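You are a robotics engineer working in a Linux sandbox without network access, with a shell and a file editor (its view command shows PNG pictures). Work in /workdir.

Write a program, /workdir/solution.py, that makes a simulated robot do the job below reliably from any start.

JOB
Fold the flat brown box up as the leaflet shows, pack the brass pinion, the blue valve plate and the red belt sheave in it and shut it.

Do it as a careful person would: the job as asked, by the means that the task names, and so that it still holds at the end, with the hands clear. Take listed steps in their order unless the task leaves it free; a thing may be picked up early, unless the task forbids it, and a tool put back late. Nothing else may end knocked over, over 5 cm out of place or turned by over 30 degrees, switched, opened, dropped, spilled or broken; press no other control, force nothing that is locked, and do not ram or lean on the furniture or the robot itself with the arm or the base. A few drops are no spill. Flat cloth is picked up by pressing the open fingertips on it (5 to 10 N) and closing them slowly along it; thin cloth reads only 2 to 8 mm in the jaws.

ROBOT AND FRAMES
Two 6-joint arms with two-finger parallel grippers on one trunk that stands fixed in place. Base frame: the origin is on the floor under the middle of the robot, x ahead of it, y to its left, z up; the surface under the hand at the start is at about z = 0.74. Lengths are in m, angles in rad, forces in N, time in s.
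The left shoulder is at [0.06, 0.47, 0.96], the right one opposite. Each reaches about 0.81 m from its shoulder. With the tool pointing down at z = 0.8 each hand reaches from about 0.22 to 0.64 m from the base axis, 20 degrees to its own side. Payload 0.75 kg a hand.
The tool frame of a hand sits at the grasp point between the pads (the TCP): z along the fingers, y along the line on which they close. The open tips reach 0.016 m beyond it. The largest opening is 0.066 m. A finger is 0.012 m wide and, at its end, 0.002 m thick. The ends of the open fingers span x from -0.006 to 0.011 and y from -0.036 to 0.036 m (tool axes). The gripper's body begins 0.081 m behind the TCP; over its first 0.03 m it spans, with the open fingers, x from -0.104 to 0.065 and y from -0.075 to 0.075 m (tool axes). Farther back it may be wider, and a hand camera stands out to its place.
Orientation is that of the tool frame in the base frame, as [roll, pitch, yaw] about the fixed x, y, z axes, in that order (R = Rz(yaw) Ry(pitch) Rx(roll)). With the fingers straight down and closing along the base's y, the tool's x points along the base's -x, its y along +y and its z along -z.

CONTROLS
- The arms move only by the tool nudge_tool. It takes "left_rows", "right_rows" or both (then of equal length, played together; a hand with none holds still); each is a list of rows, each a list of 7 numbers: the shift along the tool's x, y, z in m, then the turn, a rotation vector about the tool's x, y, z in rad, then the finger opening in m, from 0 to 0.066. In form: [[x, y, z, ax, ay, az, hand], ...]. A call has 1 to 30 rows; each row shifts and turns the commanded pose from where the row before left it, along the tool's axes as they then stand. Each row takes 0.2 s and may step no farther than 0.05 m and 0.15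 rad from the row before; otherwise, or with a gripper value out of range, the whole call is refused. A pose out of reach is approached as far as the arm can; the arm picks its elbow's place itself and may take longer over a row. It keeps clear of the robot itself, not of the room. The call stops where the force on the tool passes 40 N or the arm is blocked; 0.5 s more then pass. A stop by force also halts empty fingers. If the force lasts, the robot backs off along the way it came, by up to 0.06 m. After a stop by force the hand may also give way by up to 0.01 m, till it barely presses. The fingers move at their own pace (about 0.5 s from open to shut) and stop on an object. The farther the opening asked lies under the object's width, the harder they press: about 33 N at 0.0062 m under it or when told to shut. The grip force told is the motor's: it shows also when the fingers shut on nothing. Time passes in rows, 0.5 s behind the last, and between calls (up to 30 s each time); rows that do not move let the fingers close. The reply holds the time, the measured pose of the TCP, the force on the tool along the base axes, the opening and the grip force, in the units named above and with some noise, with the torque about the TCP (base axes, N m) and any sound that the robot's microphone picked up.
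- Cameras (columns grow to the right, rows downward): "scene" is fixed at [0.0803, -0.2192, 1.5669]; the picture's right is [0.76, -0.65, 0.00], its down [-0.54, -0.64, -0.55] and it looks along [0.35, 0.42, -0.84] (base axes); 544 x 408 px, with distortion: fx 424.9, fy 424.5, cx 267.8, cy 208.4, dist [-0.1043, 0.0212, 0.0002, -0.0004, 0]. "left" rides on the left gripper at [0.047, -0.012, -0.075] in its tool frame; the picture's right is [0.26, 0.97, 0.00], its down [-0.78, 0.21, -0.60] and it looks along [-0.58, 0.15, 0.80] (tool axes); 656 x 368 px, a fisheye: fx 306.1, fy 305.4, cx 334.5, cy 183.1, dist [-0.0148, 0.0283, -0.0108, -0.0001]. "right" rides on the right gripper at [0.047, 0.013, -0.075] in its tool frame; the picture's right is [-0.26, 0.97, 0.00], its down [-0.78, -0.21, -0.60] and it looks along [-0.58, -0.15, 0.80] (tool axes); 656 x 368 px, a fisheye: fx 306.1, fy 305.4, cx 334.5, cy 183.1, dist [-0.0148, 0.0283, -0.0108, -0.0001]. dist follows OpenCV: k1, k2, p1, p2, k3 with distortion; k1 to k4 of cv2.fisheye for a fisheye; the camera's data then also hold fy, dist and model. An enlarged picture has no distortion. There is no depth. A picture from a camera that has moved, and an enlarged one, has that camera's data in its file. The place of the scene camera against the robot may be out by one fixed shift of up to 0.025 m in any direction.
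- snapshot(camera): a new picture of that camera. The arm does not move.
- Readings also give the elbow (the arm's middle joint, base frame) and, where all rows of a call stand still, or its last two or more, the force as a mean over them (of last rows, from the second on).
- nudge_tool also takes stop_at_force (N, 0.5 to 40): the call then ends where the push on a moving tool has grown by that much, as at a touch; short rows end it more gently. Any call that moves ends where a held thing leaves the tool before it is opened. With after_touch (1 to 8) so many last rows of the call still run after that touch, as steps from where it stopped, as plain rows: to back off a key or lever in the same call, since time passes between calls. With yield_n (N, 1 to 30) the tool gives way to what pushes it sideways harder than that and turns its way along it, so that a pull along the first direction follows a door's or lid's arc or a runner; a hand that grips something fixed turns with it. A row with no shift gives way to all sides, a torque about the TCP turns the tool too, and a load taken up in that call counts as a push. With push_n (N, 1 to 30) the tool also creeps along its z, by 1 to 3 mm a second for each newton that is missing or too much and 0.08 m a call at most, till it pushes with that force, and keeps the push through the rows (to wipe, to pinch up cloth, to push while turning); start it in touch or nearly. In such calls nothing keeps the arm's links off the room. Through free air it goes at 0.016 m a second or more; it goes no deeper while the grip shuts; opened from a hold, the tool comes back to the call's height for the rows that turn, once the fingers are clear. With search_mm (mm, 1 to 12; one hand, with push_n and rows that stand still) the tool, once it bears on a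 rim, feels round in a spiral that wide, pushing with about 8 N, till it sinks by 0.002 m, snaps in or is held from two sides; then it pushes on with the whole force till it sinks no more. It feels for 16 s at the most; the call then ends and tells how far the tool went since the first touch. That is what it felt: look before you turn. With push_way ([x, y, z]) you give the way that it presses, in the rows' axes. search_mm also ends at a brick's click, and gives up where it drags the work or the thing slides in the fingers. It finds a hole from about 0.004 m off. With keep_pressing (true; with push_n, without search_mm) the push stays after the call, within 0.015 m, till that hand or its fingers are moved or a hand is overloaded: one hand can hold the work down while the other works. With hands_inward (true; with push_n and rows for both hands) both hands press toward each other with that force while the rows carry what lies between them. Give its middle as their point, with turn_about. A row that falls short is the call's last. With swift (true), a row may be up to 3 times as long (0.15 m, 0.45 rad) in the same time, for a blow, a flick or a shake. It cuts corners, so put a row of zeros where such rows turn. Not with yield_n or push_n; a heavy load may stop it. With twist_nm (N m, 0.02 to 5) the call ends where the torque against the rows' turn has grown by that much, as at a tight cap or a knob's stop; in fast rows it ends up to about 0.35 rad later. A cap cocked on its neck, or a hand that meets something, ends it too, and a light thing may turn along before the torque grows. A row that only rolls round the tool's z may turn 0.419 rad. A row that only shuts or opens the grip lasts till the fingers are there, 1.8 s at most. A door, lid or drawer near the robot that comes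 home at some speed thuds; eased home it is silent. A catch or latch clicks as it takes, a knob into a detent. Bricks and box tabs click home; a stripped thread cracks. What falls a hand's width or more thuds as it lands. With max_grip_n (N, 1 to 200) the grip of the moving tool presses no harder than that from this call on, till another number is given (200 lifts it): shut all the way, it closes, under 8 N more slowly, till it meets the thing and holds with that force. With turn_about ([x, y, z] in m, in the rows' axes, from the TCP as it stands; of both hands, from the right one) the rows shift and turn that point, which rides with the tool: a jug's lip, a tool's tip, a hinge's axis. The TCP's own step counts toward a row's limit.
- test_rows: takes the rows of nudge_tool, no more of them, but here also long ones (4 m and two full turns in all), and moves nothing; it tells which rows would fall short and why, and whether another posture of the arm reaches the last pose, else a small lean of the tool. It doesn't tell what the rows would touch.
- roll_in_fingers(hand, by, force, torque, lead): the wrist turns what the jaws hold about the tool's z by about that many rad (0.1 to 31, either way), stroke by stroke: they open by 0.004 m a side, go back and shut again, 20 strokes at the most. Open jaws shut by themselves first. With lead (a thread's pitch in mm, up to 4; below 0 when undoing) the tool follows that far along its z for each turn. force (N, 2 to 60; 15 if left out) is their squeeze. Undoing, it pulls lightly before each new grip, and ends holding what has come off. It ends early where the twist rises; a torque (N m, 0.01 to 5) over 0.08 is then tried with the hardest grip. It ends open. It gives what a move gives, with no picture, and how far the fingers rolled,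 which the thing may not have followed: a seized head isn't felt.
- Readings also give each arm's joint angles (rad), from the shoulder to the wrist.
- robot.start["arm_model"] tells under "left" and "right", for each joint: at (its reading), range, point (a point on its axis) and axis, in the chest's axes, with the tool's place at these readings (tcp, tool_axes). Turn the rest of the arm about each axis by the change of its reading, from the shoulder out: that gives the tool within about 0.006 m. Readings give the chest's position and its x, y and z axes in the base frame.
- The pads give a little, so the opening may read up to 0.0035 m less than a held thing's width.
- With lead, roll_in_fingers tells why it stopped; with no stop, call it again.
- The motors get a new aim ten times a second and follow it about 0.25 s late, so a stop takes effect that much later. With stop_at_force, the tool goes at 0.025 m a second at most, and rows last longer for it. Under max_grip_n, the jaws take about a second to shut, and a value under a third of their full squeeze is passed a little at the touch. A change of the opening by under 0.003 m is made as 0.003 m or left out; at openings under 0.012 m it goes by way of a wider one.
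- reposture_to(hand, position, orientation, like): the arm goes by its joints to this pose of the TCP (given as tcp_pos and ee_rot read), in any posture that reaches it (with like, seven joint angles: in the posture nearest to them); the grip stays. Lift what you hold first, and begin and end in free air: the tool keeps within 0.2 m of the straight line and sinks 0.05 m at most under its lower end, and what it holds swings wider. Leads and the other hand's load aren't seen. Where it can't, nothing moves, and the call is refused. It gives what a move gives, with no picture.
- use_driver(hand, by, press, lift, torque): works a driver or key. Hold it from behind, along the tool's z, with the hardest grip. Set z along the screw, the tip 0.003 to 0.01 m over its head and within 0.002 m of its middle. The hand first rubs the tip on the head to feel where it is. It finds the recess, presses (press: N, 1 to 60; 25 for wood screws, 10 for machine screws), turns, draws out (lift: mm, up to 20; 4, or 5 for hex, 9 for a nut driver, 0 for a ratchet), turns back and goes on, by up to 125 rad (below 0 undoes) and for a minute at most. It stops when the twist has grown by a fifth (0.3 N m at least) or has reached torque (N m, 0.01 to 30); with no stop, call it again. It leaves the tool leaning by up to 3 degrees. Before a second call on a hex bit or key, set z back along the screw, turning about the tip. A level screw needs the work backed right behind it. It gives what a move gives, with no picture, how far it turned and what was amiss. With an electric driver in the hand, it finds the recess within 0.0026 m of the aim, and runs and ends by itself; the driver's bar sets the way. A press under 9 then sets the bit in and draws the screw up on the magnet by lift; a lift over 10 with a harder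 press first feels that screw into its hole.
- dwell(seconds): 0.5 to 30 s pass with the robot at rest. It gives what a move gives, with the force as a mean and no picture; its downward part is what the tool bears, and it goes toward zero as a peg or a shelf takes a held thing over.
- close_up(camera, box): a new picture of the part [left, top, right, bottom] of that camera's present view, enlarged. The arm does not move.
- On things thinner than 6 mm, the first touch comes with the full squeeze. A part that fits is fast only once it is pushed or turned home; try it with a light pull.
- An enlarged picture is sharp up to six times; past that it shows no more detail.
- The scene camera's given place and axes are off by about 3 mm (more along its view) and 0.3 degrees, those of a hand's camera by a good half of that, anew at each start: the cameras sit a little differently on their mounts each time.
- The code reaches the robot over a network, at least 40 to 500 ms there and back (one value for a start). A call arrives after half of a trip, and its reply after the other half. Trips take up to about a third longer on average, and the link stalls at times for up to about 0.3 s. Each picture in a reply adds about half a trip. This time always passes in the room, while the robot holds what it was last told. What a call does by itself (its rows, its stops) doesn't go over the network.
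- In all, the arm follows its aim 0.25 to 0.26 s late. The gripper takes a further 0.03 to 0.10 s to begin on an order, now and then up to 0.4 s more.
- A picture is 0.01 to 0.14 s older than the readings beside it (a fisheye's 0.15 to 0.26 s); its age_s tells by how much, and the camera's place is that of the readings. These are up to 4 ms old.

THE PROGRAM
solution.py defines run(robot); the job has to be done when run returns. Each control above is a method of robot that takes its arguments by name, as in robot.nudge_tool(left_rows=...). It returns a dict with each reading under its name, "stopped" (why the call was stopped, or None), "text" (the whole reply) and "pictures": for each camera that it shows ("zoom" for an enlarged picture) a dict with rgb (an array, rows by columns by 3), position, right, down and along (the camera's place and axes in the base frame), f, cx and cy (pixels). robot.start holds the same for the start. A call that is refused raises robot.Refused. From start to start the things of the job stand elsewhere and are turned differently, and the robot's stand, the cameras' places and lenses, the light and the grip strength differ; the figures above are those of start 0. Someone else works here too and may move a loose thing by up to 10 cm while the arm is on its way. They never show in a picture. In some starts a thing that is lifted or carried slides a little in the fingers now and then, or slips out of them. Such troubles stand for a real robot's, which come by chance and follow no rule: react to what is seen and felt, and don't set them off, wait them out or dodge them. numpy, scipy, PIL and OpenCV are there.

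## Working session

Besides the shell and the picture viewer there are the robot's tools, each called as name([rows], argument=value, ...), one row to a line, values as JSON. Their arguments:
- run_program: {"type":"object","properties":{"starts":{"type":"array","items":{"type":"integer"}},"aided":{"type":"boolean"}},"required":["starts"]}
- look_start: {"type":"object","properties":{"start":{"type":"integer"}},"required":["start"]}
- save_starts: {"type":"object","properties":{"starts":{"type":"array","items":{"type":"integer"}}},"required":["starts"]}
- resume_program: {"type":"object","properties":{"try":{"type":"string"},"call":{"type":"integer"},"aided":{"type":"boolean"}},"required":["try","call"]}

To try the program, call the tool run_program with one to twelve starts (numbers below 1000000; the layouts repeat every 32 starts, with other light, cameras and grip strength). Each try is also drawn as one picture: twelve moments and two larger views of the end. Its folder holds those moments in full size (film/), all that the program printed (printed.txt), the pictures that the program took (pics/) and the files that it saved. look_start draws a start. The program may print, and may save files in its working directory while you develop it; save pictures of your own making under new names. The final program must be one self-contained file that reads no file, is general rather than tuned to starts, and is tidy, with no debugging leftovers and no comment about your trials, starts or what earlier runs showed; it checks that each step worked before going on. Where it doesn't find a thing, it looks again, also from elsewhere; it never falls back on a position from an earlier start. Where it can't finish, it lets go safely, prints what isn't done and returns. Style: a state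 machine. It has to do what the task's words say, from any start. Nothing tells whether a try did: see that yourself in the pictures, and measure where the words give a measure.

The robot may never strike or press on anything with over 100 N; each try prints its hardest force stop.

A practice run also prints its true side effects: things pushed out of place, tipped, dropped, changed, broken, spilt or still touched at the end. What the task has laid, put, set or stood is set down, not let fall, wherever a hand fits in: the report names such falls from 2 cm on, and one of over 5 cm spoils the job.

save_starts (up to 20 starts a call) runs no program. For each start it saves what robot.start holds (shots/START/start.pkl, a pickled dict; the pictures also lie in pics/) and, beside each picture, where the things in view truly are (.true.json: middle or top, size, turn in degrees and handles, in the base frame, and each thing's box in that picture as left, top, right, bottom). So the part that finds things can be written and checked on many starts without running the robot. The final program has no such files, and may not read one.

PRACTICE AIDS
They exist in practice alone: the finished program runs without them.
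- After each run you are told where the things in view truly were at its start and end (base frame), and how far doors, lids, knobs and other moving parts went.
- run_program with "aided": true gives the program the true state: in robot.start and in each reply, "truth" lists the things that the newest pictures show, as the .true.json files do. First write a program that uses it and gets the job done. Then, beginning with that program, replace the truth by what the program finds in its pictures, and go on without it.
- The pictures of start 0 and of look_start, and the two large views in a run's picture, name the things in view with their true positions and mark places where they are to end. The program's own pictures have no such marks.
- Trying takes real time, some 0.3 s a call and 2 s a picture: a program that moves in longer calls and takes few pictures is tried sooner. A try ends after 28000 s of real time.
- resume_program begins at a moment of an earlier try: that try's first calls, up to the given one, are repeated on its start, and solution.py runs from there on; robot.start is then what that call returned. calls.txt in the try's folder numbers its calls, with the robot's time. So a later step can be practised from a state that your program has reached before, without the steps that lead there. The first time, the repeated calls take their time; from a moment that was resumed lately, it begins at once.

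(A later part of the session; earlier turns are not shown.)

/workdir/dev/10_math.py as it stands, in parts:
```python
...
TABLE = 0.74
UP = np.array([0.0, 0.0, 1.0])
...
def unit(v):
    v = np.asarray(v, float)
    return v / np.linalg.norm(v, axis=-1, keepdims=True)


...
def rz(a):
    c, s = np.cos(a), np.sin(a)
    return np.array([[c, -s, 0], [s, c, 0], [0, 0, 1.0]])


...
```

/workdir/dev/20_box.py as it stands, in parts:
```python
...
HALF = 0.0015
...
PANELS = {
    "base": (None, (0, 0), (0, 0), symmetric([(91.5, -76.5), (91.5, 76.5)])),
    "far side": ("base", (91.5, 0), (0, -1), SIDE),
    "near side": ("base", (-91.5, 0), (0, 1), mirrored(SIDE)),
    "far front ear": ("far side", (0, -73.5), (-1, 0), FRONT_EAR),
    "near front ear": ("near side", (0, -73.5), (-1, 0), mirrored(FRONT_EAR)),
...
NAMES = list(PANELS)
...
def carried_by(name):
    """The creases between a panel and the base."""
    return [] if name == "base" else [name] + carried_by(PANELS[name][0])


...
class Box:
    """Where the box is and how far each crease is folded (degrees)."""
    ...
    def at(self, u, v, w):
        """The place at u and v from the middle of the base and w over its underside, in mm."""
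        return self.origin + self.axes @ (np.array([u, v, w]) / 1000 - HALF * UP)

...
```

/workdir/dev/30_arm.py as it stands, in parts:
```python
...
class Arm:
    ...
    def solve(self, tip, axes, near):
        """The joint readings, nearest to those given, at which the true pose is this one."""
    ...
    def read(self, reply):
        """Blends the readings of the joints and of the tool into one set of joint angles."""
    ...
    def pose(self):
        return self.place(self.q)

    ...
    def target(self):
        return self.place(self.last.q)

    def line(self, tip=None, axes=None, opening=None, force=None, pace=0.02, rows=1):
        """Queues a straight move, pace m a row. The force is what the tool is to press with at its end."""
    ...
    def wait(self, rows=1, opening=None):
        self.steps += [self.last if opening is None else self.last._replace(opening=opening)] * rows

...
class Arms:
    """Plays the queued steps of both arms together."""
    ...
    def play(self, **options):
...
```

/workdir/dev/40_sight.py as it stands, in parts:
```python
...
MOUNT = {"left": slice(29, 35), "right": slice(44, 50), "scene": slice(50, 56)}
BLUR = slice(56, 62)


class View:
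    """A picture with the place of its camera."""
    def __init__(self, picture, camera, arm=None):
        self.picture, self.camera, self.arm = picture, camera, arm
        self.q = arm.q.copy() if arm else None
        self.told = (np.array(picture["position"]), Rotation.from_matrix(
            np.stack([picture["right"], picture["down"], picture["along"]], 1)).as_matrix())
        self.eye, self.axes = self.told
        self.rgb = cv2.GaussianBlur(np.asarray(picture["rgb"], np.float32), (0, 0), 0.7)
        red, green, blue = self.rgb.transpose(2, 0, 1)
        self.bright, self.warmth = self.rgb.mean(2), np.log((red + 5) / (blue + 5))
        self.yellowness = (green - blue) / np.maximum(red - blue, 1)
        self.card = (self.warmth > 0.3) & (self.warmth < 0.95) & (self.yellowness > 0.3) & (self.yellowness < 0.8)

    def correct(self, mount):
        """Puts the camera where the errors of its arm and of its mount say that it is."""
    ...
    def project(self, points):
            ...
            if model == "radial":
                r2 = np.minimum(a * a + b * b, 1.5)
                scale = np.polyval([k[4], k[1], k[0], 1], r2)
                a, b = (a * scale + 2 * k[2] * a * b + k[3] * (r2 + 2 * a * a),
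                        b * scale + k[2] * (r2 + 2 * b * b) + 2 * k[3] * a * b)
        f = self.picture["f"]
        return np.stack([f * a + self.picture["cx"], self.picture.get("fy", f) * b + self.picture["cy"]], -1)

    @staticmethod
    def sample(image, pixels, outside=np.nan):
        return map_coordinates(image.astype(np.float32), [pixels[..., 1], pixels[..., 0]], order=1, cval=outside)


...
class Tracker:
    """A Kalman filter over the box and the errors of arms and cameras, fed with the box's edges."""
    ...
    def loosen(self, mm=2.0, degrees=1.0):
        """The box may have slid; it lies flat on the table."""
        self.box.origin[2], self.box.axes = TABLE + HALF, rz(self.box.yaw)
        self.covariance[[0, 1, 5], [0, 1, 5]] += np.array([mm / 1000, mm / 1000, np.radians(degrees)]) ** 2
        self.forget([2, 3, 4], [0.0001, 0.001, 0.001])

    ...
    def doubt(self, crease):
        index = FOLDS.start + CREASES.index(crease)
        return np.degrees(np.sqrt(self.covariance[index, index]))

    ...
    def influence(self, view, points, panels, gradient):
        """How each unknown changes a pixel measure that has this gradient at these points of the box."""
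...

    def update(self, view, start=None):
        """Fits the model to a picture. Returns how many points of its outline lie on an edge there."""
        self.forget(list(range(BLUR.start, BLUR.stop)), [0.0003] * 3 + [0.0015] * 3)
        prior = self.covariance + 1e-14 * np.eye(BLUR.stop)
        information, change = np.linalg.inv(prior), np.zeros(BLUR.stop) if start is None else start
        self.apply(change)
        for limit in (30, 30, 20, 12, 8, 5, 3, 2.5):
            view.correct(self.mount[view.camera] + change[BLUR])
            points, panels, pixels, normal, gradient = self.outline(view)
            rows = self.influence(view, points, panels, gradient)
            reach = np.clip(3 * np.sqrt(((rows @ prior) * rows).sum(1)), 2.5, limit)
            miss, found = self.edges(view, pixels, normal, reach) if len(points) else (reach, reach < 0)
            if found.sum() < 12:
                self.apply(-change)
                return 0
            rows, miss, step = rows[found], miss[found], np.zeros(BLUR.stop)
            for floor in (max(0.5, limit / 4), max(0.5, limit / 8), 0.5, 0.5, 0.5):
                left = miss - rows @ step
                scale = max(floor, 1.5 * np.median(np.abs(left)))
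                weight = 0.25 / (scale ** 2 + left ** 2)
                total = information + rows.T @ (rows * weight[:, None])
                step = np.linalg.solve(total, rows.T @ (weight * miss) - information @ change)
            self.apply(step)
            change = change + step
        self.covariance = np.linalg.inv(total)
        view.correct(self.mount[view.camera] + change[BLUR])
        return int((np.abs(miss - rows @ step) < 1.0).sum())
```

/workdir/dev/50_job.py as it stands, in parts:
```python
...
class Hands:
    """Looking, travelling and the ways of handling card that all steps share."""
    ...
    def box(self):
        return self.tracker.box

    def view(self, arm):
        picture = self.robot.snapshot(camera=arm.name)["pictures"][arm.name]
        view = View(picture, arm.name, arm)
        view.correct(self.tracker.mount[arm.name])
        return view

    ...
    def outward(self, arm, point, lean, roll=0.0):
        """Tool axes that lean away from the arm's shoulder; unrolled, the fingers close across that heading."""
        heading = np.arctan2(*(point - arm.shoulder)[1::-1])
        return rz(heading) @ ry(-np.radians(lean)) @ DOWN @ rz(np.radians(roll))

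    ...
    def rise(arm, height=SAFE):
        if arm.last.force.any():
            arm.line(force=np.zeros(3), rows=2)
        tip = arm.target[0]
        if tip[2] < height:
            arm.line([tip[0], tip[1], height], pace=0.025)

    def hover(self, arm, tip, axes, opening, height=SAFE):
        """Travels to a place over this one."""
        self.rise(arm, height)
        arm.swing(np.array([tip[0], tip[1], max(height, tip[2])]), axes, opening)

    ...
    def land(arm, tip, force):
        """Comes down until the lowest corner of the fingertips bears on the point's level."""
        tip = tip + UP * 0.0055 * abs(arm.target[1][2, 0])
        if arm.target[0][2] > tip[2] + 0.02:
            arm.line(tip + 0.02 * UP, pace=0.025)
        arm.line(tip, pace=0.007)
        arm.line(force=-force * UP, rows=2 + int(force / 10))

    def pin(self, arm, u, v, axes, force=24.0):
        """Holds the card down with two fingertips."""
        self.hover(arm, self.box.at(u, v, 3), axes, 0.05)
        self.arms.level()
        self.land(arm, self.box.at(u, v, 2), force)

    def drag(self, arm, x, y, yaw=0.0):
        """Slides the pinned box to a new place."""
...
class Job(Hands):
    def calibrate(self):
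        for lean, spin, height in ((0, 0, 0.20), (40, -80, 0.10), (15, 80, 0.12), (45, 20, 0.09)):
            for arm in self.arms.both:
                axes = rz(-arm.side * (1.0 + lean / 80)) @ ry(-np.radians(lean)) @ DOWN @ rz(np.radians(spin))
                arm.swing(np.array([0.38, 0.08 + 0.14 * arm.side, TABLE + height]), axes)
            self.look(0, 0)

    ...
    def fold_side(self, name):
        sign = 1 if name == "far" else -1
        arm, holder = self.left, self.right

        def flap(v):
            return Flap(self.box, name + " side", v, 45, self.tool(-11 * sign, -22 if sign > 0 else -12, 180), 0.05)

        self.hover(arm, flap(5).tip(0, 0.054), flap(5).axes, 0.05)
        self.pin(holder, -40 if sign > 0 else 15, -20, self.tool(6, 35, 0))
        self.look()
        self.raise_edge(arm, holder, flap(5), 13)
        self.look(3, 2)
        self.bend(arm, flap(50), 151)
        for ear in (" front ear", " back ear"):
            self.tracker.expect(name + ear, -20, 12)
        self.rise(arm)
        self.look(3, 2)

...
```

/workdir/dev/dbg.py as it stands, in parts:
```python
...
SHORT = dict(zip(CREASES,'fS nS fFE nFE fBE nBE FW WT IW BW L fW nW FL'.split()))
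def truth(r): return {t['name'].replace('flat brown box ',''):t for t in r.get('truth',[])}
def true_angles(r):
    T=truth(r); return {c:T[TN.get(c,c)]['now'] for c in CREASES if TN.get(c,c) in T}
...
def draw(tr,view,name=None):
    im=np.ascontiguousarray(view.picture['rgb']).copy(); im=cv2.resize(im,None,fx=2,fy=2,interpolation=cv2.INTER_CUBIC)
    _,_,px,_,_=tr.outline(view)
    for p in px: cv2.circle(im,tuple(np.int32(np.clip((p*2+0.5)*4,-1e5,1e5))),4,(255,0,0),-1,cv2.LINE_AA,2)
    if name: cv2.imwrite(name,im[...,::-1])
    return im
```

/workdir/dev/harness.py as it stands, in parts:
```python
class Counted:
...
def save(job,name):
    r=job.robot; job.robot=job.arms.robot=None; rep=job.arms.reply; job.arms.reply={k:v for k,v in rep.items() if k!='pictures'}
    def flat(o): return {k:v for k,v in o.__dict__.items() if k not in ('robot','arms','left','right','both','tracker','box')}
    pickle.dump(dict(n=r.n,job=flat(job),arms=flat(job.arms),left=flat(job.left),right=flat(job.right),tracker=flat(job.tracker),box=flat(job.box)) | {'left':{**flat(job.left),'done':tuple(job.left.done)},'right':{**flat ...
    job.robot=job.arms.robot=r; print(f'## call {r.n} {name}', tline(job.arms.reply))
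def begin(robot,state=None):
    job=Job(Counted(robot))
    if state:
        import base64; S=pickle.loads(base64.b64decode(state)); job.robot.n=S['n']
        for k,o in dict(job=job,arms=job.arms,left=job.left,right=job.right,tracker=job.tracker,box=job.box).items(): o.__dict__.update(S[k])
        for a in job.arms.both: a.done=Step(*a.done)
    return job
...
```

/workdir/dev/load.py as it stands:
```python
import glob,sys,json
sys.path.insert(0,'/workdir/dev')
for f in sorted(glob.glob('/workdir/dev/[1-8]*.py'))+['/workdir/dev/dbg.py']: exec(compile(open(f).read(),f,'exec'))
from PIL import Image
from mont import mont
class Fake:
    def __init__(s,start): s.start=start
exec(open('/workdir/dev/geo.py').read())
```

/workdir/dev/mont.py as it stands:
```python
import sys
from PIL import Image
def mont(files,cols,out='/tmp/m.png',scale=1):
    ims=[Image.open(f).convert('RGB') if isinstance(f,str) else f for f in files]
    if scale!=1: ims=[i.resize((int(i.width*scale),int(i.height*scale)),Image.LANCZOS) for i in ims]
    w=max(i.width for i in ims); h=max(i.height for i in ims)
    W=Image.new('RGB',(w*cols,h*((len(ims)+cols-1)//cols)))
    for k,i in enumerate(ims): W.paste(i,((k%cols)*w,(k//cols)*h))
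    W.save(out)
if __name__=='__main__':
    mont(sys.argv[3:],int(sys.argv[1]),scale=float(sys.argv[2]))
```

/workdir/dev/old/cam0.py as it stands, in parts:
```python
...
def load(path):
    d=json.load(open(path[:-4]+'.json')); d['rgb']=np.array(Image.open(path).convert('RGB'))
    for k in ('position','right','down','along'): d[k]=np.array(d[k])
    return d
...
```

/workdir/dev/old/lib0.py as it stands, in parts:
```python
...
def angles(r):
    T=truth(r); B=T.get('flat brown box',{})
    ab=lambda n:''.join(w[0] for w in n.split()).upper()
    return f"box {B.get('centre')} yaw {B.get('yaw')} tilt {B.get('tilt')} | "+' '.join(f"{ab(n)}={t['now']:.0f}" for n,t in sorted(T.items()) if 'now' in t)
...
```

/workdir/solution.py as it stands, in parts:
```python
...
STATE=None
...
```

```bash
cd /workdir; sed -i 's/self.tool(6, 35, 0))/self.tool(6, 32, 0))/' dev/50_job.py
cat >> dev/harness.py <<'E'
def err(job):
    r=job.last_truth; B=truth(r).get('flat brown box'); b=job.box
    s=f"t={r['clock']:.0f} "
    if B: s+=f"d{np.round((b.origin[:2]-B['centre'][:2])*1000).astype(int)} dy{np.degrees(b.yaw)-B['yaw']:.1f} @{B['centre'][:2]}{B['yaw']:.0f}"+(f" TILT{B['tilt']}" if B['tilt'] else '')
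    else: s+=f"est@{np.round(b.origin[:2],3)}{np.degrees(b.yaw):.0f}"
    T=job.true_angle
    for c,a in b.angle.items():
        t=T.get(c,0)
        if abs(a)>=1 or abs(t)>=1:
            x=f" {SHORT[c]}={t:.0f}/{a:.0f}"+(f"({job.tracker.doubt(c):.0f})" if job.tracker.doubt(c)>2.5 else '')
            if job.said.get(c)!=x: s+=x
            job.said[c]=x
    return s
_look=Hands.look; _update=Tracker.update
def look(self,*a,**k):
    self.views=[]
    def upd(tr,view,*a,**k): self.views.append(view); return _update(tr,view,*a,**k)
    Tracker.update=upd; n=_look(self,*a,**k); Tracker.update=_update
    ims=[draw(self.tracker,v) for v in self.views]; ims=[cv2.resize(i,(int(i.shape[1]*500/i.shape[0]),500),interpolation=cv2.INTER_AREA) for i in ims]
    cv2.imwrite(f'd_{self.robot.n:03d}.jpg',np.hstack(ims)[...,::-1]); del self.views
    self.last_truth=self.robot.seen; self.true_angle=self.robot.angles; self.__dict__.setdefault('said',{})
    print(f'look {self.robot.n}',n,err(self)); del self.last_truth; return n
Hands.look=look
def _getattr(s,k):
    f=getattr(s._r,k)
    def g(**kw):
        s.n+=1; r=f(**kw); s.angles.update(true_angles(r))
        if 'flat brown box' in truth(r): s.seen={'truth':r['truth'],'clock':r['clock']}
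        s.seen['clock']=r['clock']
        if 'heard' in r['text'] or 'ound:' in r['text'] or 'icrophone' in r['text']: print('   SOUND',s.n,[l[:150] for l in r['text'].splitlines() if 'heard' in l or 'ound:' in l or 'icrophone' in l])
        return r
    return g
Counted.__getattr__=_getattr; Counted.angles={}; Counted.seen={}
def seed(job):
    B=truth(job.robot.start)['flat brown box']; job.tracker.box=Box(*B['centre'][:2],np.radians(B['yaw'])); job.tracker.loosen(12,2)
E
dev/mk <<'E'
def run(robot):
    job=begin(robot,STATE); A=job.arms; L,R=A.both; j=job
    seed(job); job.calibrate(); save(job,'cal')
    j.hover(R,np.array([0.36,-0.15,0.9]),j.outward(R,np.array([0.36,-0.15,0.9]),15),0.05)
    j.pin(L,0,20,j.outward(L,j.box.origin,15),10); j.look(); w=j.drag(L,0.385,0.09); j.look(10,5); save(job,'placed')
    j.rise(L)
    j.fold_side('far'); save(job,'far')
E
```

```text
(no output)
```

run_program(starts=[8], aided=true)

```text
start 8: the program crashed; ended at 3 s after 2 calls; force stops 0; side effects: none; picture: runs/023_start8/film.png
truly, at the start (base frame, m): flat brown box middle [0.468, 0.15, 0.741], turned 29.0 degrees; brass pinion middle [0.416, -0.27, 0.749], turned 176.0 degrees; flat brown box inside top [0.467, 0.151, 0.743], turned 29.0 degrees; blue valve plate middle [0.653, -0.144, 0.749], turned 161.0 degrees; red belt sheave middle [0.4, -0.167, 0.749], turned -12.0 degrees; flat brown box left front ear middle [0.418, 0.005, 0.741], turned to -0.0 degrees (shut 90.0, open 0.0); flat brown box left side middle [0.368, 0.094, 0.741], turned to 0.0 degrees (shut 90.0, open 0.0); flat brown box left back ear middle [0.32, 0.18, 0.741], turned to 0.0 degrees (shut 90.0, open 0.0); flat brown box back wall middle [0.419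, 0.236, 0.741], turned to -0.0 degrees (shut 90.0, open 0.0); flat brown box inner wall middle [0.542, 0.018, 0.741], turned to 0.0 degrees (shut 90.0, open 0.0); flat brown box left lid wing middle [0.281, 0.27, 0.741], turned to 0.0 degrees (shut 90.0, open 0.0); flat brown box wall top middle [0.529, 0.041, 0.741], turned to -0.0 degrees (shut 90.0, open 0.0); flat brown box front wall middle [0.517, 0.063, 0.741], turned to -0.0 degrees (shut 90.0, open 0.0); flat brown box lid middle [0.373, 0.318, 0.741], turned to 0.0 degrees (shut 90.0, open 0.0); flat brown box right side middle [0.567, 0.206, 0.741], turned to 0.0 degrees (shut 90.0, open 0.0); flat brown box right back ear middle [0.519, 0.292, 0.741], turned to 0.0 degrees (shut 90.0, open 0.0)
truly, at the end (base frame, m): flat brown box middle [0.468, 0.15, 0.741], turned 29.0 degrees; brass pinion middle [0.416, -0.27, 0.749], turned 176.0 degrees; flat brown box inside top [0.467, 0.151, 0.743], turned 29.0 degrees; blue valve plate middle [0.653, -0.144, 0.749], turned 161.0 degrees; red belt sheave middle [0.4, -0.167, 0.749], turned -12.0 degrees; flat brown box back wall middle [0.419, 0.236, 0.741], turned to -0.0 degrees (shut 90.0, open 0.0); flat brown box left back ear middle [0.32, 0.18, 0.741], turned to 0.0 degrees (shut 90.0, open 0.0); flat brown box left front ear middle [0.418, 0.005, 0.741], turned to -0.0 degrees (shut 90.0, open 0.0); flat brown box lid middle [0.373, 0.318, 0.741], turned to 0.0 degrees (shut 90.0, open 0.0); flat brown box left lid wing middle [0.281, 0.27, 0.741], turned to 0.0 degrees (shut 90.0, open 0.0); flat brown box left side middle [0.368, 0.094, 0.741], turned to 0.0 degrees (shut 90.0, open 0.0); flat brown box right back ear middle [0.519, 0.292, 0.741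], turned to 0.0 degrees (shut 90.0, open 0.0); flat brown box right lid wing middle [0.462, 0.372, 0.741], turned to 0.0 degrees (shut 90.0, open 0.0); flat brown box wall top middle [0.529, 0.041, 0.741], turned to -0.0 degrees (shut 90.0, open 0.0); flat brown box inner wall middle [0.542, 0.018, 0.741], turned to 0.0 degrees (shut 90.0, open 0.0); flat brown box front wall middle [0.517, 0.063, 0.741], turned to -0.0 degrees (shut 90.0, open 0.0)
truly, parts that move: flat brown box left front ear turns from 90 (shut) to 0 (open) degrees: -0 at the start, -0 to -0 on the way, -0 at the end; flat brown box left side turns from 90 (shut) to 0 (open) degrees: 0 at the start, 0 to 0 on the way, 0 at the end; flat brown box left back ear turns from 90 (shut) to 0 (open) degrees: 0 at the start, 0 to 0 on the way, 0 at the end; flat brown box back wall turns from 90 (shut) to 0 (open) degrees: -0 at the start, -0 to -0 on the way, -0 at the end; flat brown box inner wall turns from 90 (shut) to 0 (open) degrees: 0 at the start, 0 to 0 on the way, 0 at the end; flat brown box left lid wing turns from 90 (shut) to 0 (open) degrees: 0 at the start, 0 to 0 on the way, 0 at the end; flat brown box wall top turns from 90 (shut) to 0 (open) degrees: -0 at the start, -0 to -0 on the way, -0 at the end; flat brown box front wall turns from 90 (shut) to 0 (open) degrees: -0 at the start, -0 to -0 on the way, -0 at the end
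Traceback (most recent call last):
  File "solution.py", line 869, in run
    seed(job); job.calibrate(); save(job,'cal')
               ~~~~~~~~~~~~~^^
  File "solution.py", line 699, in calibrate
    self.look(0, 0)
    ~~~~~~~~~^^^^^^
  File "solution.py", line 848, in look
    Tracker.update=upd; n=_look(self,*a,**k); Tracker.update=_update
                          ~~~~~^^^^^^^^^^^^^
  File "solution.py", line 618, in look
    views = [self.overview(self.box.at(0, 50, 20), 0.22), self.view(self.left), self.view(self.right)]
             ~~~~~~~~~~~~~^^^^^^^^^^^^^^^^^^^^^^^^^^^^^^
  File "solution.py", line 610, in overview
    view = View(self.robot.close_up(camera="scene", box=frame)["pictures"]["zoom"], "scene")
                ~~~~~~~~~~~~~~~~~~~^^^^^^^^^^^^^^^^^^^^^^^^^^^
  File "solution.py", line 858, in g
    if 'flat brown box' in truth(r): s.seen={'truth':r['truth'],'clock':r['clock']}
                                                                        ~^^^^^^^^^
KeyError: 'clock'
```

```bash
cd /workdir; python3 - <<'E'
p='/workdir/dev/harness.py'; s=open(p).read()
s=s.replace("""        if 'flat brown box' in truth(r): s.seen={'truth':r['truth'],'clock':r['clock']}
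        s.seen['clock']=r['clock']
""","""        if 'flat brown box' in truth(r): s.seen['truth']=r['truth']
        if 'clock' in r: s.seen['clock']=r['clock']
""")
open(p,'w').write(s)
E
cat > /tmp/x2.py <<'E'
def run(robot):
    job=begin(robot,STATE); A=job.arms; L,R=A.both; j=job
    seed(job); job.calibrate(); save(job,'cal')
    j.hover(R,np.array([0.36,-0.15,0.9]),j.outward(R,np.array([0.36,-0.15,0.9]),15),0.05)
    j.pin(L,0,20,j.outward(L,j.box.origin,15),10); j.look(); w=j.drag(L,0.385,0.09); j.look(10,5); save(job,'placed')
    j.rise(L)
    j.fold_side('far'); save(job,'far')
E
dev/mk < /tmp/x2.py
```

```text
(no output)
```

run_program(starts=[8], aided=true)

```text
start 8: the program ran to its end; ended at 75 s after 38 calls; force stops 0; side effects: sb box left side is still touched; picture: runs/024_start8/film.png
truly, at the start (base frame, m): flat brown box middle [0.468, 0.15, 0.741], turned 29.0 degrees; brass pinion middle [0.416, -0.27, 0.749], turned 176.0 degrees; flat brown box inside top [0.467, 0.151, 0.743], turned 29.0 degrees; blue valve plate middle [0.653, -0.144, 0.749], turned 161.0 degrees; red belt sheave middle [0.4, -0.167, 0.749], turned -12.0 degrees; flat brown box left front ear middle [0.418, 0.005, 0.741], turned to -0.0 degrees (shut 90.0, open 0.0); flat brown box left side middle [0.368, 0.094, 0.741], turned to 0.0 degrees (shut 90.0, open 0.0); flat brown box left back ear middle [0.32, 0.18, 0.741], turned to 0.0 degrees (shut 90.0, open 0.0); flat brown box back wall middle [0.419, 0.236, 0.741], turned to -0.0 degrees (shut 90.0, open 0.0); flat brown box inner wall middle [0.542, 0.018, 0.741], turned to 0.0 degrees (shut 90.0, open 0.0); flat brown box left lid wing middle [0.281, 0.27, 0.741],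 turned to 0.0 degrees (shut 90.0, open 0.0); flat brown box wall top middle [0.529, 0.041, 0.741], turned to -0.0 degrees (shut 90.0, open 0.0); flat brown box front wall middle [0.517, 0.063, 0.741], turned to -0.0 degrees (shut 90.0, open 0.0); flat brown box lid middle [0.373, 0.318, 0.741], turned to 0.0 degrees (shut 90.0, open 0.0); flat brown box right side middle [0.567, 0.206, 0.741], turned to 0.0 degrees (shut 90.0, open 0.0); flat brown box right back ear middle [0.519, 0.292, 0.741], turned to 0.0 degrees (shut 90.0, open 0.0)
truly, at the end (base frame, m): flat brown box middle [0.432, 0.117, 0.742], turned 25.0 degrees; brass pinion middle [0.416, -0.27, 0.749], turned 176.0 degrees; flat brown box inside top [0.431, 0.119, 0.743], turned 25.0 degrees; red belt sheave middle [0.4, -0.167, 0.749], turned -12.0 degrees; flat brown box left side middle [0.328, 0.069, 0.741], turned to -0.0 degrees (shut 90.0, open 0.0); flat brown box left front ear middle [0.371, -0.023, 0.742], turned to 0.1 degrees (shut 90.0, open 0.0); flat brown box right side middle [0.535, 0.165, 0.742], turned to -0.0 degrees (shut 90.0, open 0.0); flat brown box front wall middle [0.474, 0.027, 0.742], turned to 0.0 degrees (shut 90.0, open 0.0); flat brown box left back ear middle [0.287, 0.158, 0.742], turned to 0.1 degrees (shut 90.0, open 0.0); flat brown box wall top middle [0.485, 0.004, 0.742], turned to 0.0 degrees (shut 90.0, open 0.0); flat brown box back wall middle [0.389, 0.207, 0.742], turned to 0.0 degrees (shut 90.0, open 0.0); flat brown box right back ear middle [0.493, 0.255, 0.742], turned to 0.0 degrees (shut 90.0, open 0.0); flat brown box right front ear middle [0.578, 0.073, 0.742], turned to 0.0 degrees (shut 90.0, open 0.0); flat brown box inner wall middle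 [0.495, -0.019, 0.742], turned to 0.0 degrees (shut 90.0, open 0.0); flat brown box lid middle [0.35, 0.292, 0.742], turned to -0.0 degrees (shut 90.0, open 0.0); flat brown box right lid wing middle [0.443, 0.339, 0.742], turned to 0.0 degrees (shut 90.0, open 0.0)
truly, parts that move: flat brown box left front ear turns from 90 (shut) to 0 (open) degrees: -0 at the start, -0 to 0.1 on the way, 0.1 at the end; flat brown box left side turns from 90 (shut) to 0 (open) degrees: 0 at the start, 0 to 0 on the way, -0 at the end; flat brown box left back ear turns from 90 (shut) to 0 (open) degrees: 0 at the start, 0 to 0.1 on the way, 0.1 at the end; flat brown box back wall turns from 90 (shut) to 0 (open) degrees: -0 at the start, -0 to -0 on the way, 0 at the end; flat brown box inner wall turns from 90 (shut) to 0 (open) degrees: 0 at the start, 0 to 0 on the way, 0 at the end; flat brown box left lid wing turns from 90 (shut) to 0 (open) degrees: 0 at the start, 0 to 0 on the way, 0 at the end; flat brown box wall top turns from 90 (shut) to 0 (open) degrees: -0 at the start, -0 to -0 on the way, 0 at the end; flat brown box front wall turns from 90 (shut) to 0 (open) degrees: -0 at the start, -0 to -0 on the way, 0 at the end
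look 4 [389, 247, 290] t=2 d[0 2] dy0.1 @[0.468, 0.15]29
look 8 [313, 218, 243] t=10 d[0 2] dy0.4 @[0.468, 0.15]29
look 12 [325, 189, 173] t=18 d[1 2] dy0.5 @[0.468, 0.15]29
look 16 [342, 224, 340] t=24 d[1 2] dy0.5 @[0.468, 0.15]29
## call 16 cal t=24 [0.468, 0.15, 0.741] y29.0 t0 
look 20 [346, 121, 224] t=31 d[1 2] dy0.5 @[0.468, 0.15]29
look 24 [36, 12, 0] t=37 d[-39 -31] dy-20.7 @[0.432, 0.118]25
## call 24 placed t=37 [0.432, 0.118, 0.741] y25.0 t0 
look 29 [34, 0, 0] t=49 d[-39 -31] dy-20.9 @[0.432, 0.118]25
look 33 [24, 0, 0] t=58 d[-39 -30] dy-21.0 @[0.432, 0.117]25 fS=0/13(8)
look 38 [35, 0, 0] t=73 d[-43 -30] dy-22.0 @[0.432, 0.117]25 fS=-0/88(6) fFE=0/-20(12) fBE=0/-20(12)
## call 38 far t=73 [0.432, 0.117, 0.742] y25.0 t0
```

```bash
cd /workdir; dev/mk runs/024_start8/state_16_cal.pkl <<'E'
def run(robot):
    job=begin(robot,STATE); A=job.arms; L,R=A.both; j=job
    j.hover(R,np.array([0.36,-0.15,0.9]),j.outward(R,np.array([0.36,-0.15,0.9]),15),0.05)
    def B():
        t=truth(A.reply)['flat brown box']; return np.array(t['centre'][:2]+[t['yaw']])
    sg=1
    for lean,roll,op,F,pace in ((0,0,0.05,10,0.012),(0,0,0.05,4,0.012),(0,0,0.05,20,0.012),(0,0,0.0,10,0.012),(0,90,0.05,10,0.012),(15,0,0.05,10,0.004),(10,90,0.0,10,0.012),(10,90,0.012,10,0.012)):
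        p=j.box.at(0,50,3); ax=j.outward(L,p,lean,roll)
        j.hover(L,p,ax,op,TABLE+0.02); j.land(L,p-0.001*UP,F); A.play(); b0=B(); t0=L.pose[0]
        d=unit((p-L.shoulder)*[1,1,0])*-0.05*sg; sg=-sg
        L.line(L.target[0]+d,pace=pace); L.wait(2); A.play(); b1=B()
        print(lean,roll,op,F,pace,'box',np.round((b1-b0)*[1000,1000,1]),'tip',np.round((L.pose[0]-t0)*1000),'F',L.force)
        j.box.origin[:2]=b1[:2]; j.box.axes=rz(np.radians(b1[2]))
E
```

```text
(no output)
```

resume_program(try="024_start8", call=16, aided=true)

```text
start 8: the program ran to its end; ended at 79 s after 16 calls; force stops 0; side effects: sb box is still touched; picture: runs/025_start8/film.png
truly, at the start (base frame, m): flat brown box middle [0.468, 0.15, 0.741], turned 29.0 degrees; brass pinion middle [0.416, -0.27, 0.749], turned 176.0 degrees; flat brown box inside top [0.467, 0.151, 0.743], turned 29.0 degrees; blue valve plate middle [0.653, -0.144, 0.749], turned 161.0 degrees; red belt sheave middle [0.4, -0.167, 0.749], turned -12.0 degrees; flat brown box left front ear middle [0.418, 0.005, 0.741], turned to -0.0 degrees (shut 90.0, open 0.0); flat brown box left side middle [0.368, 0.094, 0.741], turned to 0.0 degrees (shut 90.0, open 0.0); flat brown box left back ear middle [0.32, 0.18, 0.741], turned to 0.0 degrees (shut 90.0, open 0.0); flat brown box back wall middle [0.419, 0.236, 0.741], turned to -0.0 degrees (shut 90.0, open 0.0); flat brown box inner wall middle [0.542, 0.018, 0.741], turned to 0.0 degrees (shut 90.0, open 0.0); flat brown box left lid wing middle [0.281, 0.27, 0.741], turned to 0.0 degrees (shut 90.0, open 0.0); flat brown box wall top middle [0.529, 0.041, 0.741], turned to -0.0 degrees (shut 90.0, open 0.0); flat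 brown box front wall middle [0.517, 0.063, 0.741], turned to -0.0 degrees (shut 90.0, open 0.0); flat brown box lid middle [0.373, 0.318, 0.741], turned to 0.0 degrees (shut 90.0, open 0.0); flat brown box right side middle [0.567, 0.206, 0.741], turned to 0.0 degrees (shut 90.0, open 0.0); flat brown box right back ear middle [0.519, 0.292, 0.741], turned to 0.0 degrees (shut 90.0, open 0.0)
truly, at the end (base frame, m): flat brown box middle [0.481, 0.142, 0.741], turned 31.0 degrees; brass pinion middle [0.416, -0.27, 0.749], turned 176.0 degrees; flat brown box inside top [0.48, 0.143, 0.743], turned 31.0 degrees; blue valve plate middle [0.653, -0.144, 0.749], turned 161.0 degrees; red belt sheave middle [0.4, -0.167, 0.749], turned -12.0 degrees; flat brown box back wall middle [0.43, 0.227, 0.742], turned to 0.0 degrees (shut 90.0, open 0.0); flat brown box left side middle [0.383, 0.083, 0.742], turned to 0.0 degrees (shut 90.0, open 0.0); flat brown box left back ear middle [0.333, 0.168, 0.742], turned to 0.0 degrees (shut 90.0, open 0.0); flat brown box right side middle [0.579, 0.201, 0.742], turned to 0.0 degrees (shut 90.0, open 0.0); flat brown box right back ear middle [0.528, 0.285, 0.742], turned to 0.0 degrees (shut 90.0, open 0.0); flat brown box front wall middle [0.532, 0.057, 0.742], turned to 0.0 degrees (shut 90.0, open 0.0); flat brown box lid middle [0.382, 0.307, 0.742], turned to -0.0 degrees (shut 90.0, open 0.0); flat brown box wall top middle [0.546, 0.035, 0.742], turned to 0.0 degrees (shut 90.0, open 0.0); flat brown box left front ear middle [0.436, -0.004, 0.742], turned to 0.0 degrees (shut 90.0, open 0.0); flat brown box left lid wing middle [0.291, 0.256, 0.742], turned to 0.0 degrees (shut 90.0, open 0.0); flat brown box right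 front ear middle [0.631, 0.113, 0.742], turned to 0.1 degrees (shut 90.0, open 0.0)
truly, parts that move: flat brown box left front ear turns from 90 (shut) to 0 (open) degrees: -0 at the start, -0 to -0 on the way, 0 at the end; flat brown box left side turns from 90 (shut) to 0 (open) degrees: 0 at the start, 0 to 0 on the way, 0 at the end; flat brown box left back ear turns from 90 (shut) to 0 (open) degrees: 0 at the start, 0 to 0 on the way, 0 at the end; flat brown box back wall turns from 90 (shut) to 0 (open) degrees: -0 at the start, -0 to -0 on the way, 0 at the end; flat brown box inner wall turns from 90 (shut) to 0 (open) degrees: 0 at the start, 0 to 0 on the way, 0 at the end; flat brown box left lid wing turns from 90 (shut) to 0 (open) degrees: 0 at the start, 0 to 0 on the way, 0 at the end; flat brown box wall top turns from 90 (shut) to 0 (open) degrees: -0 at the start, -0 to -0 on the way, 0 at the end; flat brown box front wall turns from 90 (shut) to 0 (open) degrees: -0 at the start, -0 to -0 on the way, 0 at the end
0 0 0.05 10 0.012 box [-18.  14.   2.] tip [-41.  28.  -0.] F [ 6.6 -4.3 -1.7]
0 0 0.05 4 0.012 box [0. 0. 0.] tip [ 40. -29.  -2.] F [-7.4  5.3  2.2]
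0 0 0.05 20 0.012 box [-34.  26.   1.] tip [-43.  30.  -0.] F [ 6.7 -3.4  3.2]
0 0 0.0 10 0.012 box [ 34. -24.   0.] tip [ 37. -27.  -0.] F [-8.3  5.4  7.8]
0 90 0.05 10 0.012 box [-13.   9.   0.] tip [-43.  31.  -0.] F [ 6.3 -4.7 -4.1]
15 0 0.05 10 0.004 box [ 35. -25.   0.] tip [ 38. -27.  -0.] F [-9.2  6.2  9.9]
10 90 0.0 10 0.012 box [-24.  17.  -1.] tip [-42.  31.   0.] F [ 6.5 -3.3 -3.2]
10 90 0.012 10 0.012 box [ 32. -24.   0.] tip [ 37. -28.  -0.] F [-10.1   7.1  13.5]
```

```bash
cd /workdir; python3 - <<'E'
p='/workdir/dev/40_sight.py'; s=open(p).read()
s=s.replace('''        self.card = (self.warmth > 0.3) & (self.warmth < 0.95) & (self.yellowness > 0.3) & (self.yellowness < 0.8)
''','''        self.card = (self.warmth > 0.3) & (self.warmth < 0.95) & (self.yellowness > 0.3) & (self.yellowness < 0.8)
        self.table = (self.warmth < 0.05) & (self.bright > 0.4 * np.median(self.bright[self.card | (self.bright > 60)]))
''')
s=s.replace('''    @staticmethod
    def sample(''','''    def plan(self, image, height, cell):
        """The picture as seen from straight above on a level plane: rows along x, columns along y."""
        x, y = np.meshgrid(*(np.arange(a, b, cell) for a, b in zip(*AREA)), indexing="ij")
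        points = np.stack([x, y, np.full(x.shape, height)], -1)
        return self.sample(image, self.project(points), 0) * (unit(points - self.eye) @ self.axes[:, 2] > 0.4)

    @staticmethod
    def sample(''')
s=s.replace('''BLUR = slice(56, 62)
''','''BLUR = slice(56, 62)
AREA = np.array([[0.15, -0.55], [0.85, 0.75]])
''')
s=s.replace('''    def update(self, view, start=None):
        """Fits the model to a picture. Returns how many points of its outline lie on an edge there."""
''','''    def search(self, view, turn=180):
        """The box whose flat panels best cover the card that the picture shows, and the share that they cover."""
        cell, middle = 0.004, 85
        evidence = view.plan(view.card.astype(np.float32) - view.table, TABLE + 2 * HALF, cell).astype(np.float32)
        best = (-np.inf, None)
        for yaw in self.box.yaw + np.radians(np.arange(-turn, turn, 3)):
            flat, whole = np.zeros((2, 2 * middle + 1, 2 * middle + 1), np.uint8)
            for name in NAMES:
                corners = np.array(PANELS[name][3]) @ rz(yaw)[:2, :2].T / 1000 / cell + middle
                lying = all(abs(self.box.angle[crease]) < 20 for crease in carried_by(name))
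                for image in (flat, whole) if lying else (whole,):
                    cv2.fillPoly(image, [np.int32(corners[:, ::-1] * 16)], 1, shift=4)
            rim = cv2.dilate(flat, np.ones((9, 9))) > whole
            score = cv2.filter2D(evidence, -1, flat.astype(np.float32) - rim, borderType=cv2.BORDER_CONSTANT) / flat.sum()
            if score.max() > best[0]:
                best = score.max(), Box(*(AREA[0] + cell * np.array(np.unravel_index(score.argmax(), score.shape))), yaw)
        return best[1], best[0]

    def leap(self, view, seen):
        """The likeliest change of the unknowns that puts the box where a search saw it."""
        spots = [(u, v, 3) for u in (-90, 90) for v in (-120, 0, 120, 240)]
        points, goals = (np.array([box.at(*spot) for spot in spots]) for box in (self.box, seen))
        rows, misses = [], []
        for point, goal in zip(points, goals):
            ray = unit(goal - view.eye)
            across = np.eye(3) - np.outer(ray, ray)
            rows.append(self.influence(view, np.array([point] * 3), [0] * 3, across))
            misses.append(across @ (goal - point))
        rows, misses = np.vstack(rows), np.concatenate(misses)
        gain = self.covariance @ rows.T
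        return gain @ np.linalg.solve(rows @ gain + 0.008 ** 2 * np.eye(len(rows)), misses)

    def update(self, view, wide=False):
        """Fits the model to a picture. Returns how many points of its outline lie on an edge there."""
        view.correct(self.mount[view.camera])
        seen, share = self.search(view, 45) if wide else (None, 0)
''')
s=s.replace("np.zeros(BLUR.stop) if start is None else start","self.leap(view, seen) if share > 0.2 else np.zeros(BLUR.stop)")
open(p,'w').write(s)
E
cat > /tmp/t.py <<'E'
exec(open('/workdir/dev/load.py').read())
import pickle,time
for s in range(16):
    st=pickle.load(open(f'/workdir/shots/{s}/start.pkl','rb')); A=Arms(Fake(st)); tr=Tracker(A); v=View(st['pictures']['scene'],'scene')
    T={t['name']:t for t in json.load(open(f'/workdir/shots/{s}/pics/000_scene.true.json'))['things']}['flat brown box']
    t=time.time(); b,sh=tr.search(v); t=time.time()-t; tr.box=b; tr.loosen(30,4)
    E=lambda:f"{np.round((tr.box.origin[:2]-T['centre'][:2])*1000)} {np.degrees(tr.box.yaw)-T['yaw']:.1f}"
    o=f"{s} {sh:.2f} {t:.1f}s {E()} n={tr.update(v)} {E()}"
    for a in A.both:
        w=View(st['pictures'][a.name],a.name,a); o+=f" | {tr.search(w,45)[1]:.2f} n={tr.update(w,True)} {E()}"
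    print(o)
E
python3 /tmp/t.py
```

```text
0 0.96 0.4s [14. 18.] 0.0 n=315 [10. 11.] 0.0 | 1.01 n=375 [-2. -4.] 0.1 | 0.62 n=130 [-2. -1.] 0.1
1 1.11 0.4s [-15.  -1.] -2.0 n=348 [-11.   2.] -0.7 | 0.78 n=246 [-7. -8.] -0.6 | 0.35 n=86 [-6. -9.] -0.6
2 1.14 0.4s [-4.  1.] 1.0 n=409 [-6.  4.] 0.2 | 0.95 n=267 [3. 3.] 0.3 | 0.37 n=68 [3. 4.] 0.3
3 1.14 0.4s [ 17. -13.] 2.0 n=452 [10.  4.] 0.6 | 0.83 n=238 [-8. -5.] 0.4 | 0.52 n=255 [-5.  0.] 0.4
4 0.83 0.4s [ 6. -6.] -2.0 n=305 [  3. -11.] -0.4 | 0.79 n=293 [ 9. -1.] -0.4 | 0.47 n=143 [ 7. -3.] -0.5
5 1.02 0.4s [19. 24.] 0.0 n=320 [12. 12.] -0.1 | 0.76 n=0 [12. 12.] -0.1 | 0.39 n=102 [12.  6.] -0.1
6 0.88 0.4s [ 0. 37.] 1.0 n=363 [-4. 27.] 0.4 | 0.64 n=264 [-1. 10.] 0.3 | 0.36 n=41 [-0. 11.] 0.3
7 1.08 0.4s [  2. -20.] 0.0 n=455 [ -3. -10.] 0.2 | 0.76 n=240 [-0. -2.] 0.3 | 0.57 n=170 [1. 0.] 0.3
8 1.16 0.4s [-2. -4.] 1.0 n=453 [-5.  4.] 0.2 | 1.03 n=382 [-1.  2.] 0.2 | 0.34 n=62 [1. 5.] 0.2
9 1.15 0.4s [-5. -9.] -1.0 n=458 [-5.  2.] 0.2 | 0.94 n=358 [-6. -8.] 0.2 | 0.55 n=78 [-2. -3.] 0.3
10 1.15 0.4s [-5. 39.] 1.0 n=429 [-6. 28.] 0.6 | 0.85 n=290 [-2. -2.] 0.5 | 0.54 n=138 [-1. -2.] 0.5
11 0.94 0.4s [-1. -3.] 0.0 n=337 [-3.  2.] -0.1 | 0.77 n=276 [-2. -7.] -0.1 | 0.53 n=142 [ 1. -2.] -0.1
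12 0.91 0.4s [-7. 10.] -1.0 n=297 [-9. -5.] 0.2 | 0.79 n=268 [4. 0.] 0.2 | 0.23 n=103 [ 1. -3.] 0.2
13 1.14 0.4s [-7.  2.] -0.0 n=446 [-8.  4.] 0.1 | 0.98 n=288 [-4.  2.] 0.1 | 0.52 n=158 [-3.  1.] 0.1
14 1.09 0.4s [-9. 21.] -2.0 n=387 [-11.  10.] -0.6 | 0.83 n=279 [-2.  8.] -0.7 | 0.40 n=151 [-2.  7.] -0.6
15 1.10 0.4s [ 10. -44.] 0.0 n=444 [  3. -22.] -0.5 | 0.89 n=298 [-4. -1.] -0.5 | 0.31 n=88 [-3.  1.] -0.4
```

```bash
cd /workdir; cat > /tmp/t.py <<'E'
exec(open('/workdir/dev/load.py').read())
import pickle,time
st=pickle.load(open(f'/workdir/shots/5/start.pkl','rb')); A=Arms(Fake(st))
ims=[]
for a in A.both:
    w=View(st['pictures'][a.name],a.name,a); im=np.asarray(w.picture['rgb']); m=np.dstack([w.card*255,w.table*120,w.table*200]).astype(np.uint8); ims.append(np.hstack([im,m]))
    print(np.percentile(w.warmth[~w.card&(w.bright>80)],[10,50,90]),np.percentile(w.warmth[w.card],[10,50,90]))
cv2.imwrite('/tmp/m.png',np.vstack(ims)[...,::-1])
for s in range(16):
  st=pickle.load(open(f'/workdir/shots/{s}/start.pkl','rb')); o=''
  for c in ('scene','left','right'):
    w=View(st['pictures'][c],'scene'); 
    ring=(cv2.dilate(w.card.astype(np.uint8),np.ones((25,25)))>cv2.dilate(w.card.astype(np.uint8),np.ones((9,9))))&(w.bright>60)
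    o+=f" | {np.median(w.warmth[ring]):.2f} {np.median(w.warmth[w.card]):.2f} b{np.median(w.bright[ring]):.0f}/{np.median(w.bright[w.card]):.0f} y{np.median(w.yellowness[w.card]):.2f}"
  print(s,o)
E
python3 /tmp/t.py
```

```text
[0.115 0.166 0.244] [0.325 0.428 0.632]
[-0.055 -0.009  0.203] [0.477 0.526 0.547]
0  | 0.00 0.41 b117/141 y0.61 | -0.06 0.47 b120/137 y0.55 | -0.13 0.36 b134/154 y0.60
1  | 0.18 0.53 b167/127 y0.55 | 0.16 0.51 b133/141 y0.56 | 0.13 0.50 b115/139 y0.56
2  | 0.06 0.43 b157/151 y0.55 | 0.09 0.45 b157/162 y0.54 | 0.12 0.48 b155/181 y0.53
3  | -0.21 0.39 b90/108 y0.60 | 0.01 0.44 b116/133 y0.59 | -0.15 0.35 b121/139 y0.63
4  | 0.05 0.41 b97/105 y0.59 | 0.01 0.40 b130/149 y0.57 | -0.09 0.50 b89/102 y0.51
5  | 0.13 0.54 b142/165 y0.57 | 0.16 0.43 b177/151 y0.43 | 0.07 0.53 b164/192 y0.56
6  | -0.06 0.41 b110/131 y0.63 | -0.11 0.35 b154/183 y0.62 | 0.09 0.42 b131/152 y0.52
7  | 0.18 0.55 b118/119 y0.54 | 0.22 0.61 b146/156 y0.52 | 0.12 0.52 b132/160 y0.56
8  | 0.11 0.46 b145/124 y0.55 | 0.05 0.39 b140/149 y0.61 | 0.11 0.48 b101/124 y0.53
9  | 0.09 0.45 b133/136 y0.57 | -0.22 0.35 b107/123 y0.69 | -0.07 0.50 b110/130 y0.57
10  | 0.02 0.46 b124/132 y0.58 | 0.14 0.49 b138/154 y0.54 | -0.13 0.40 b155/172 y0.59
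11  | 0.13 0.53 b113/123 y0.54 | 0.23 0.61 b139/137 y0.50 | 0.18 0.55 b139/135 y0.55
12  | 0.05 0.45 b119/131 y0.57 | 0.03 0.41 b159/173 y0.56 | -0.15 0.44 b112/139 y0.55
13  | 0.09 0.45 b149/133 y0.58 | 0.08 0.47 b176/166 y0.54 | -0.05 0.51 b116/150 y0.55
14  | -0.01 0.48 b121/139 y0.58 | 0.13 0.48 b184/147 y0.57 | -0.09 0.47 b115/130 y0.59
15  | 0.01 0.52 b113/138 y0.57 | 0.15 0.51 b136/144 y0.55 | -0.04 0.50 b118/143 y0.57
```

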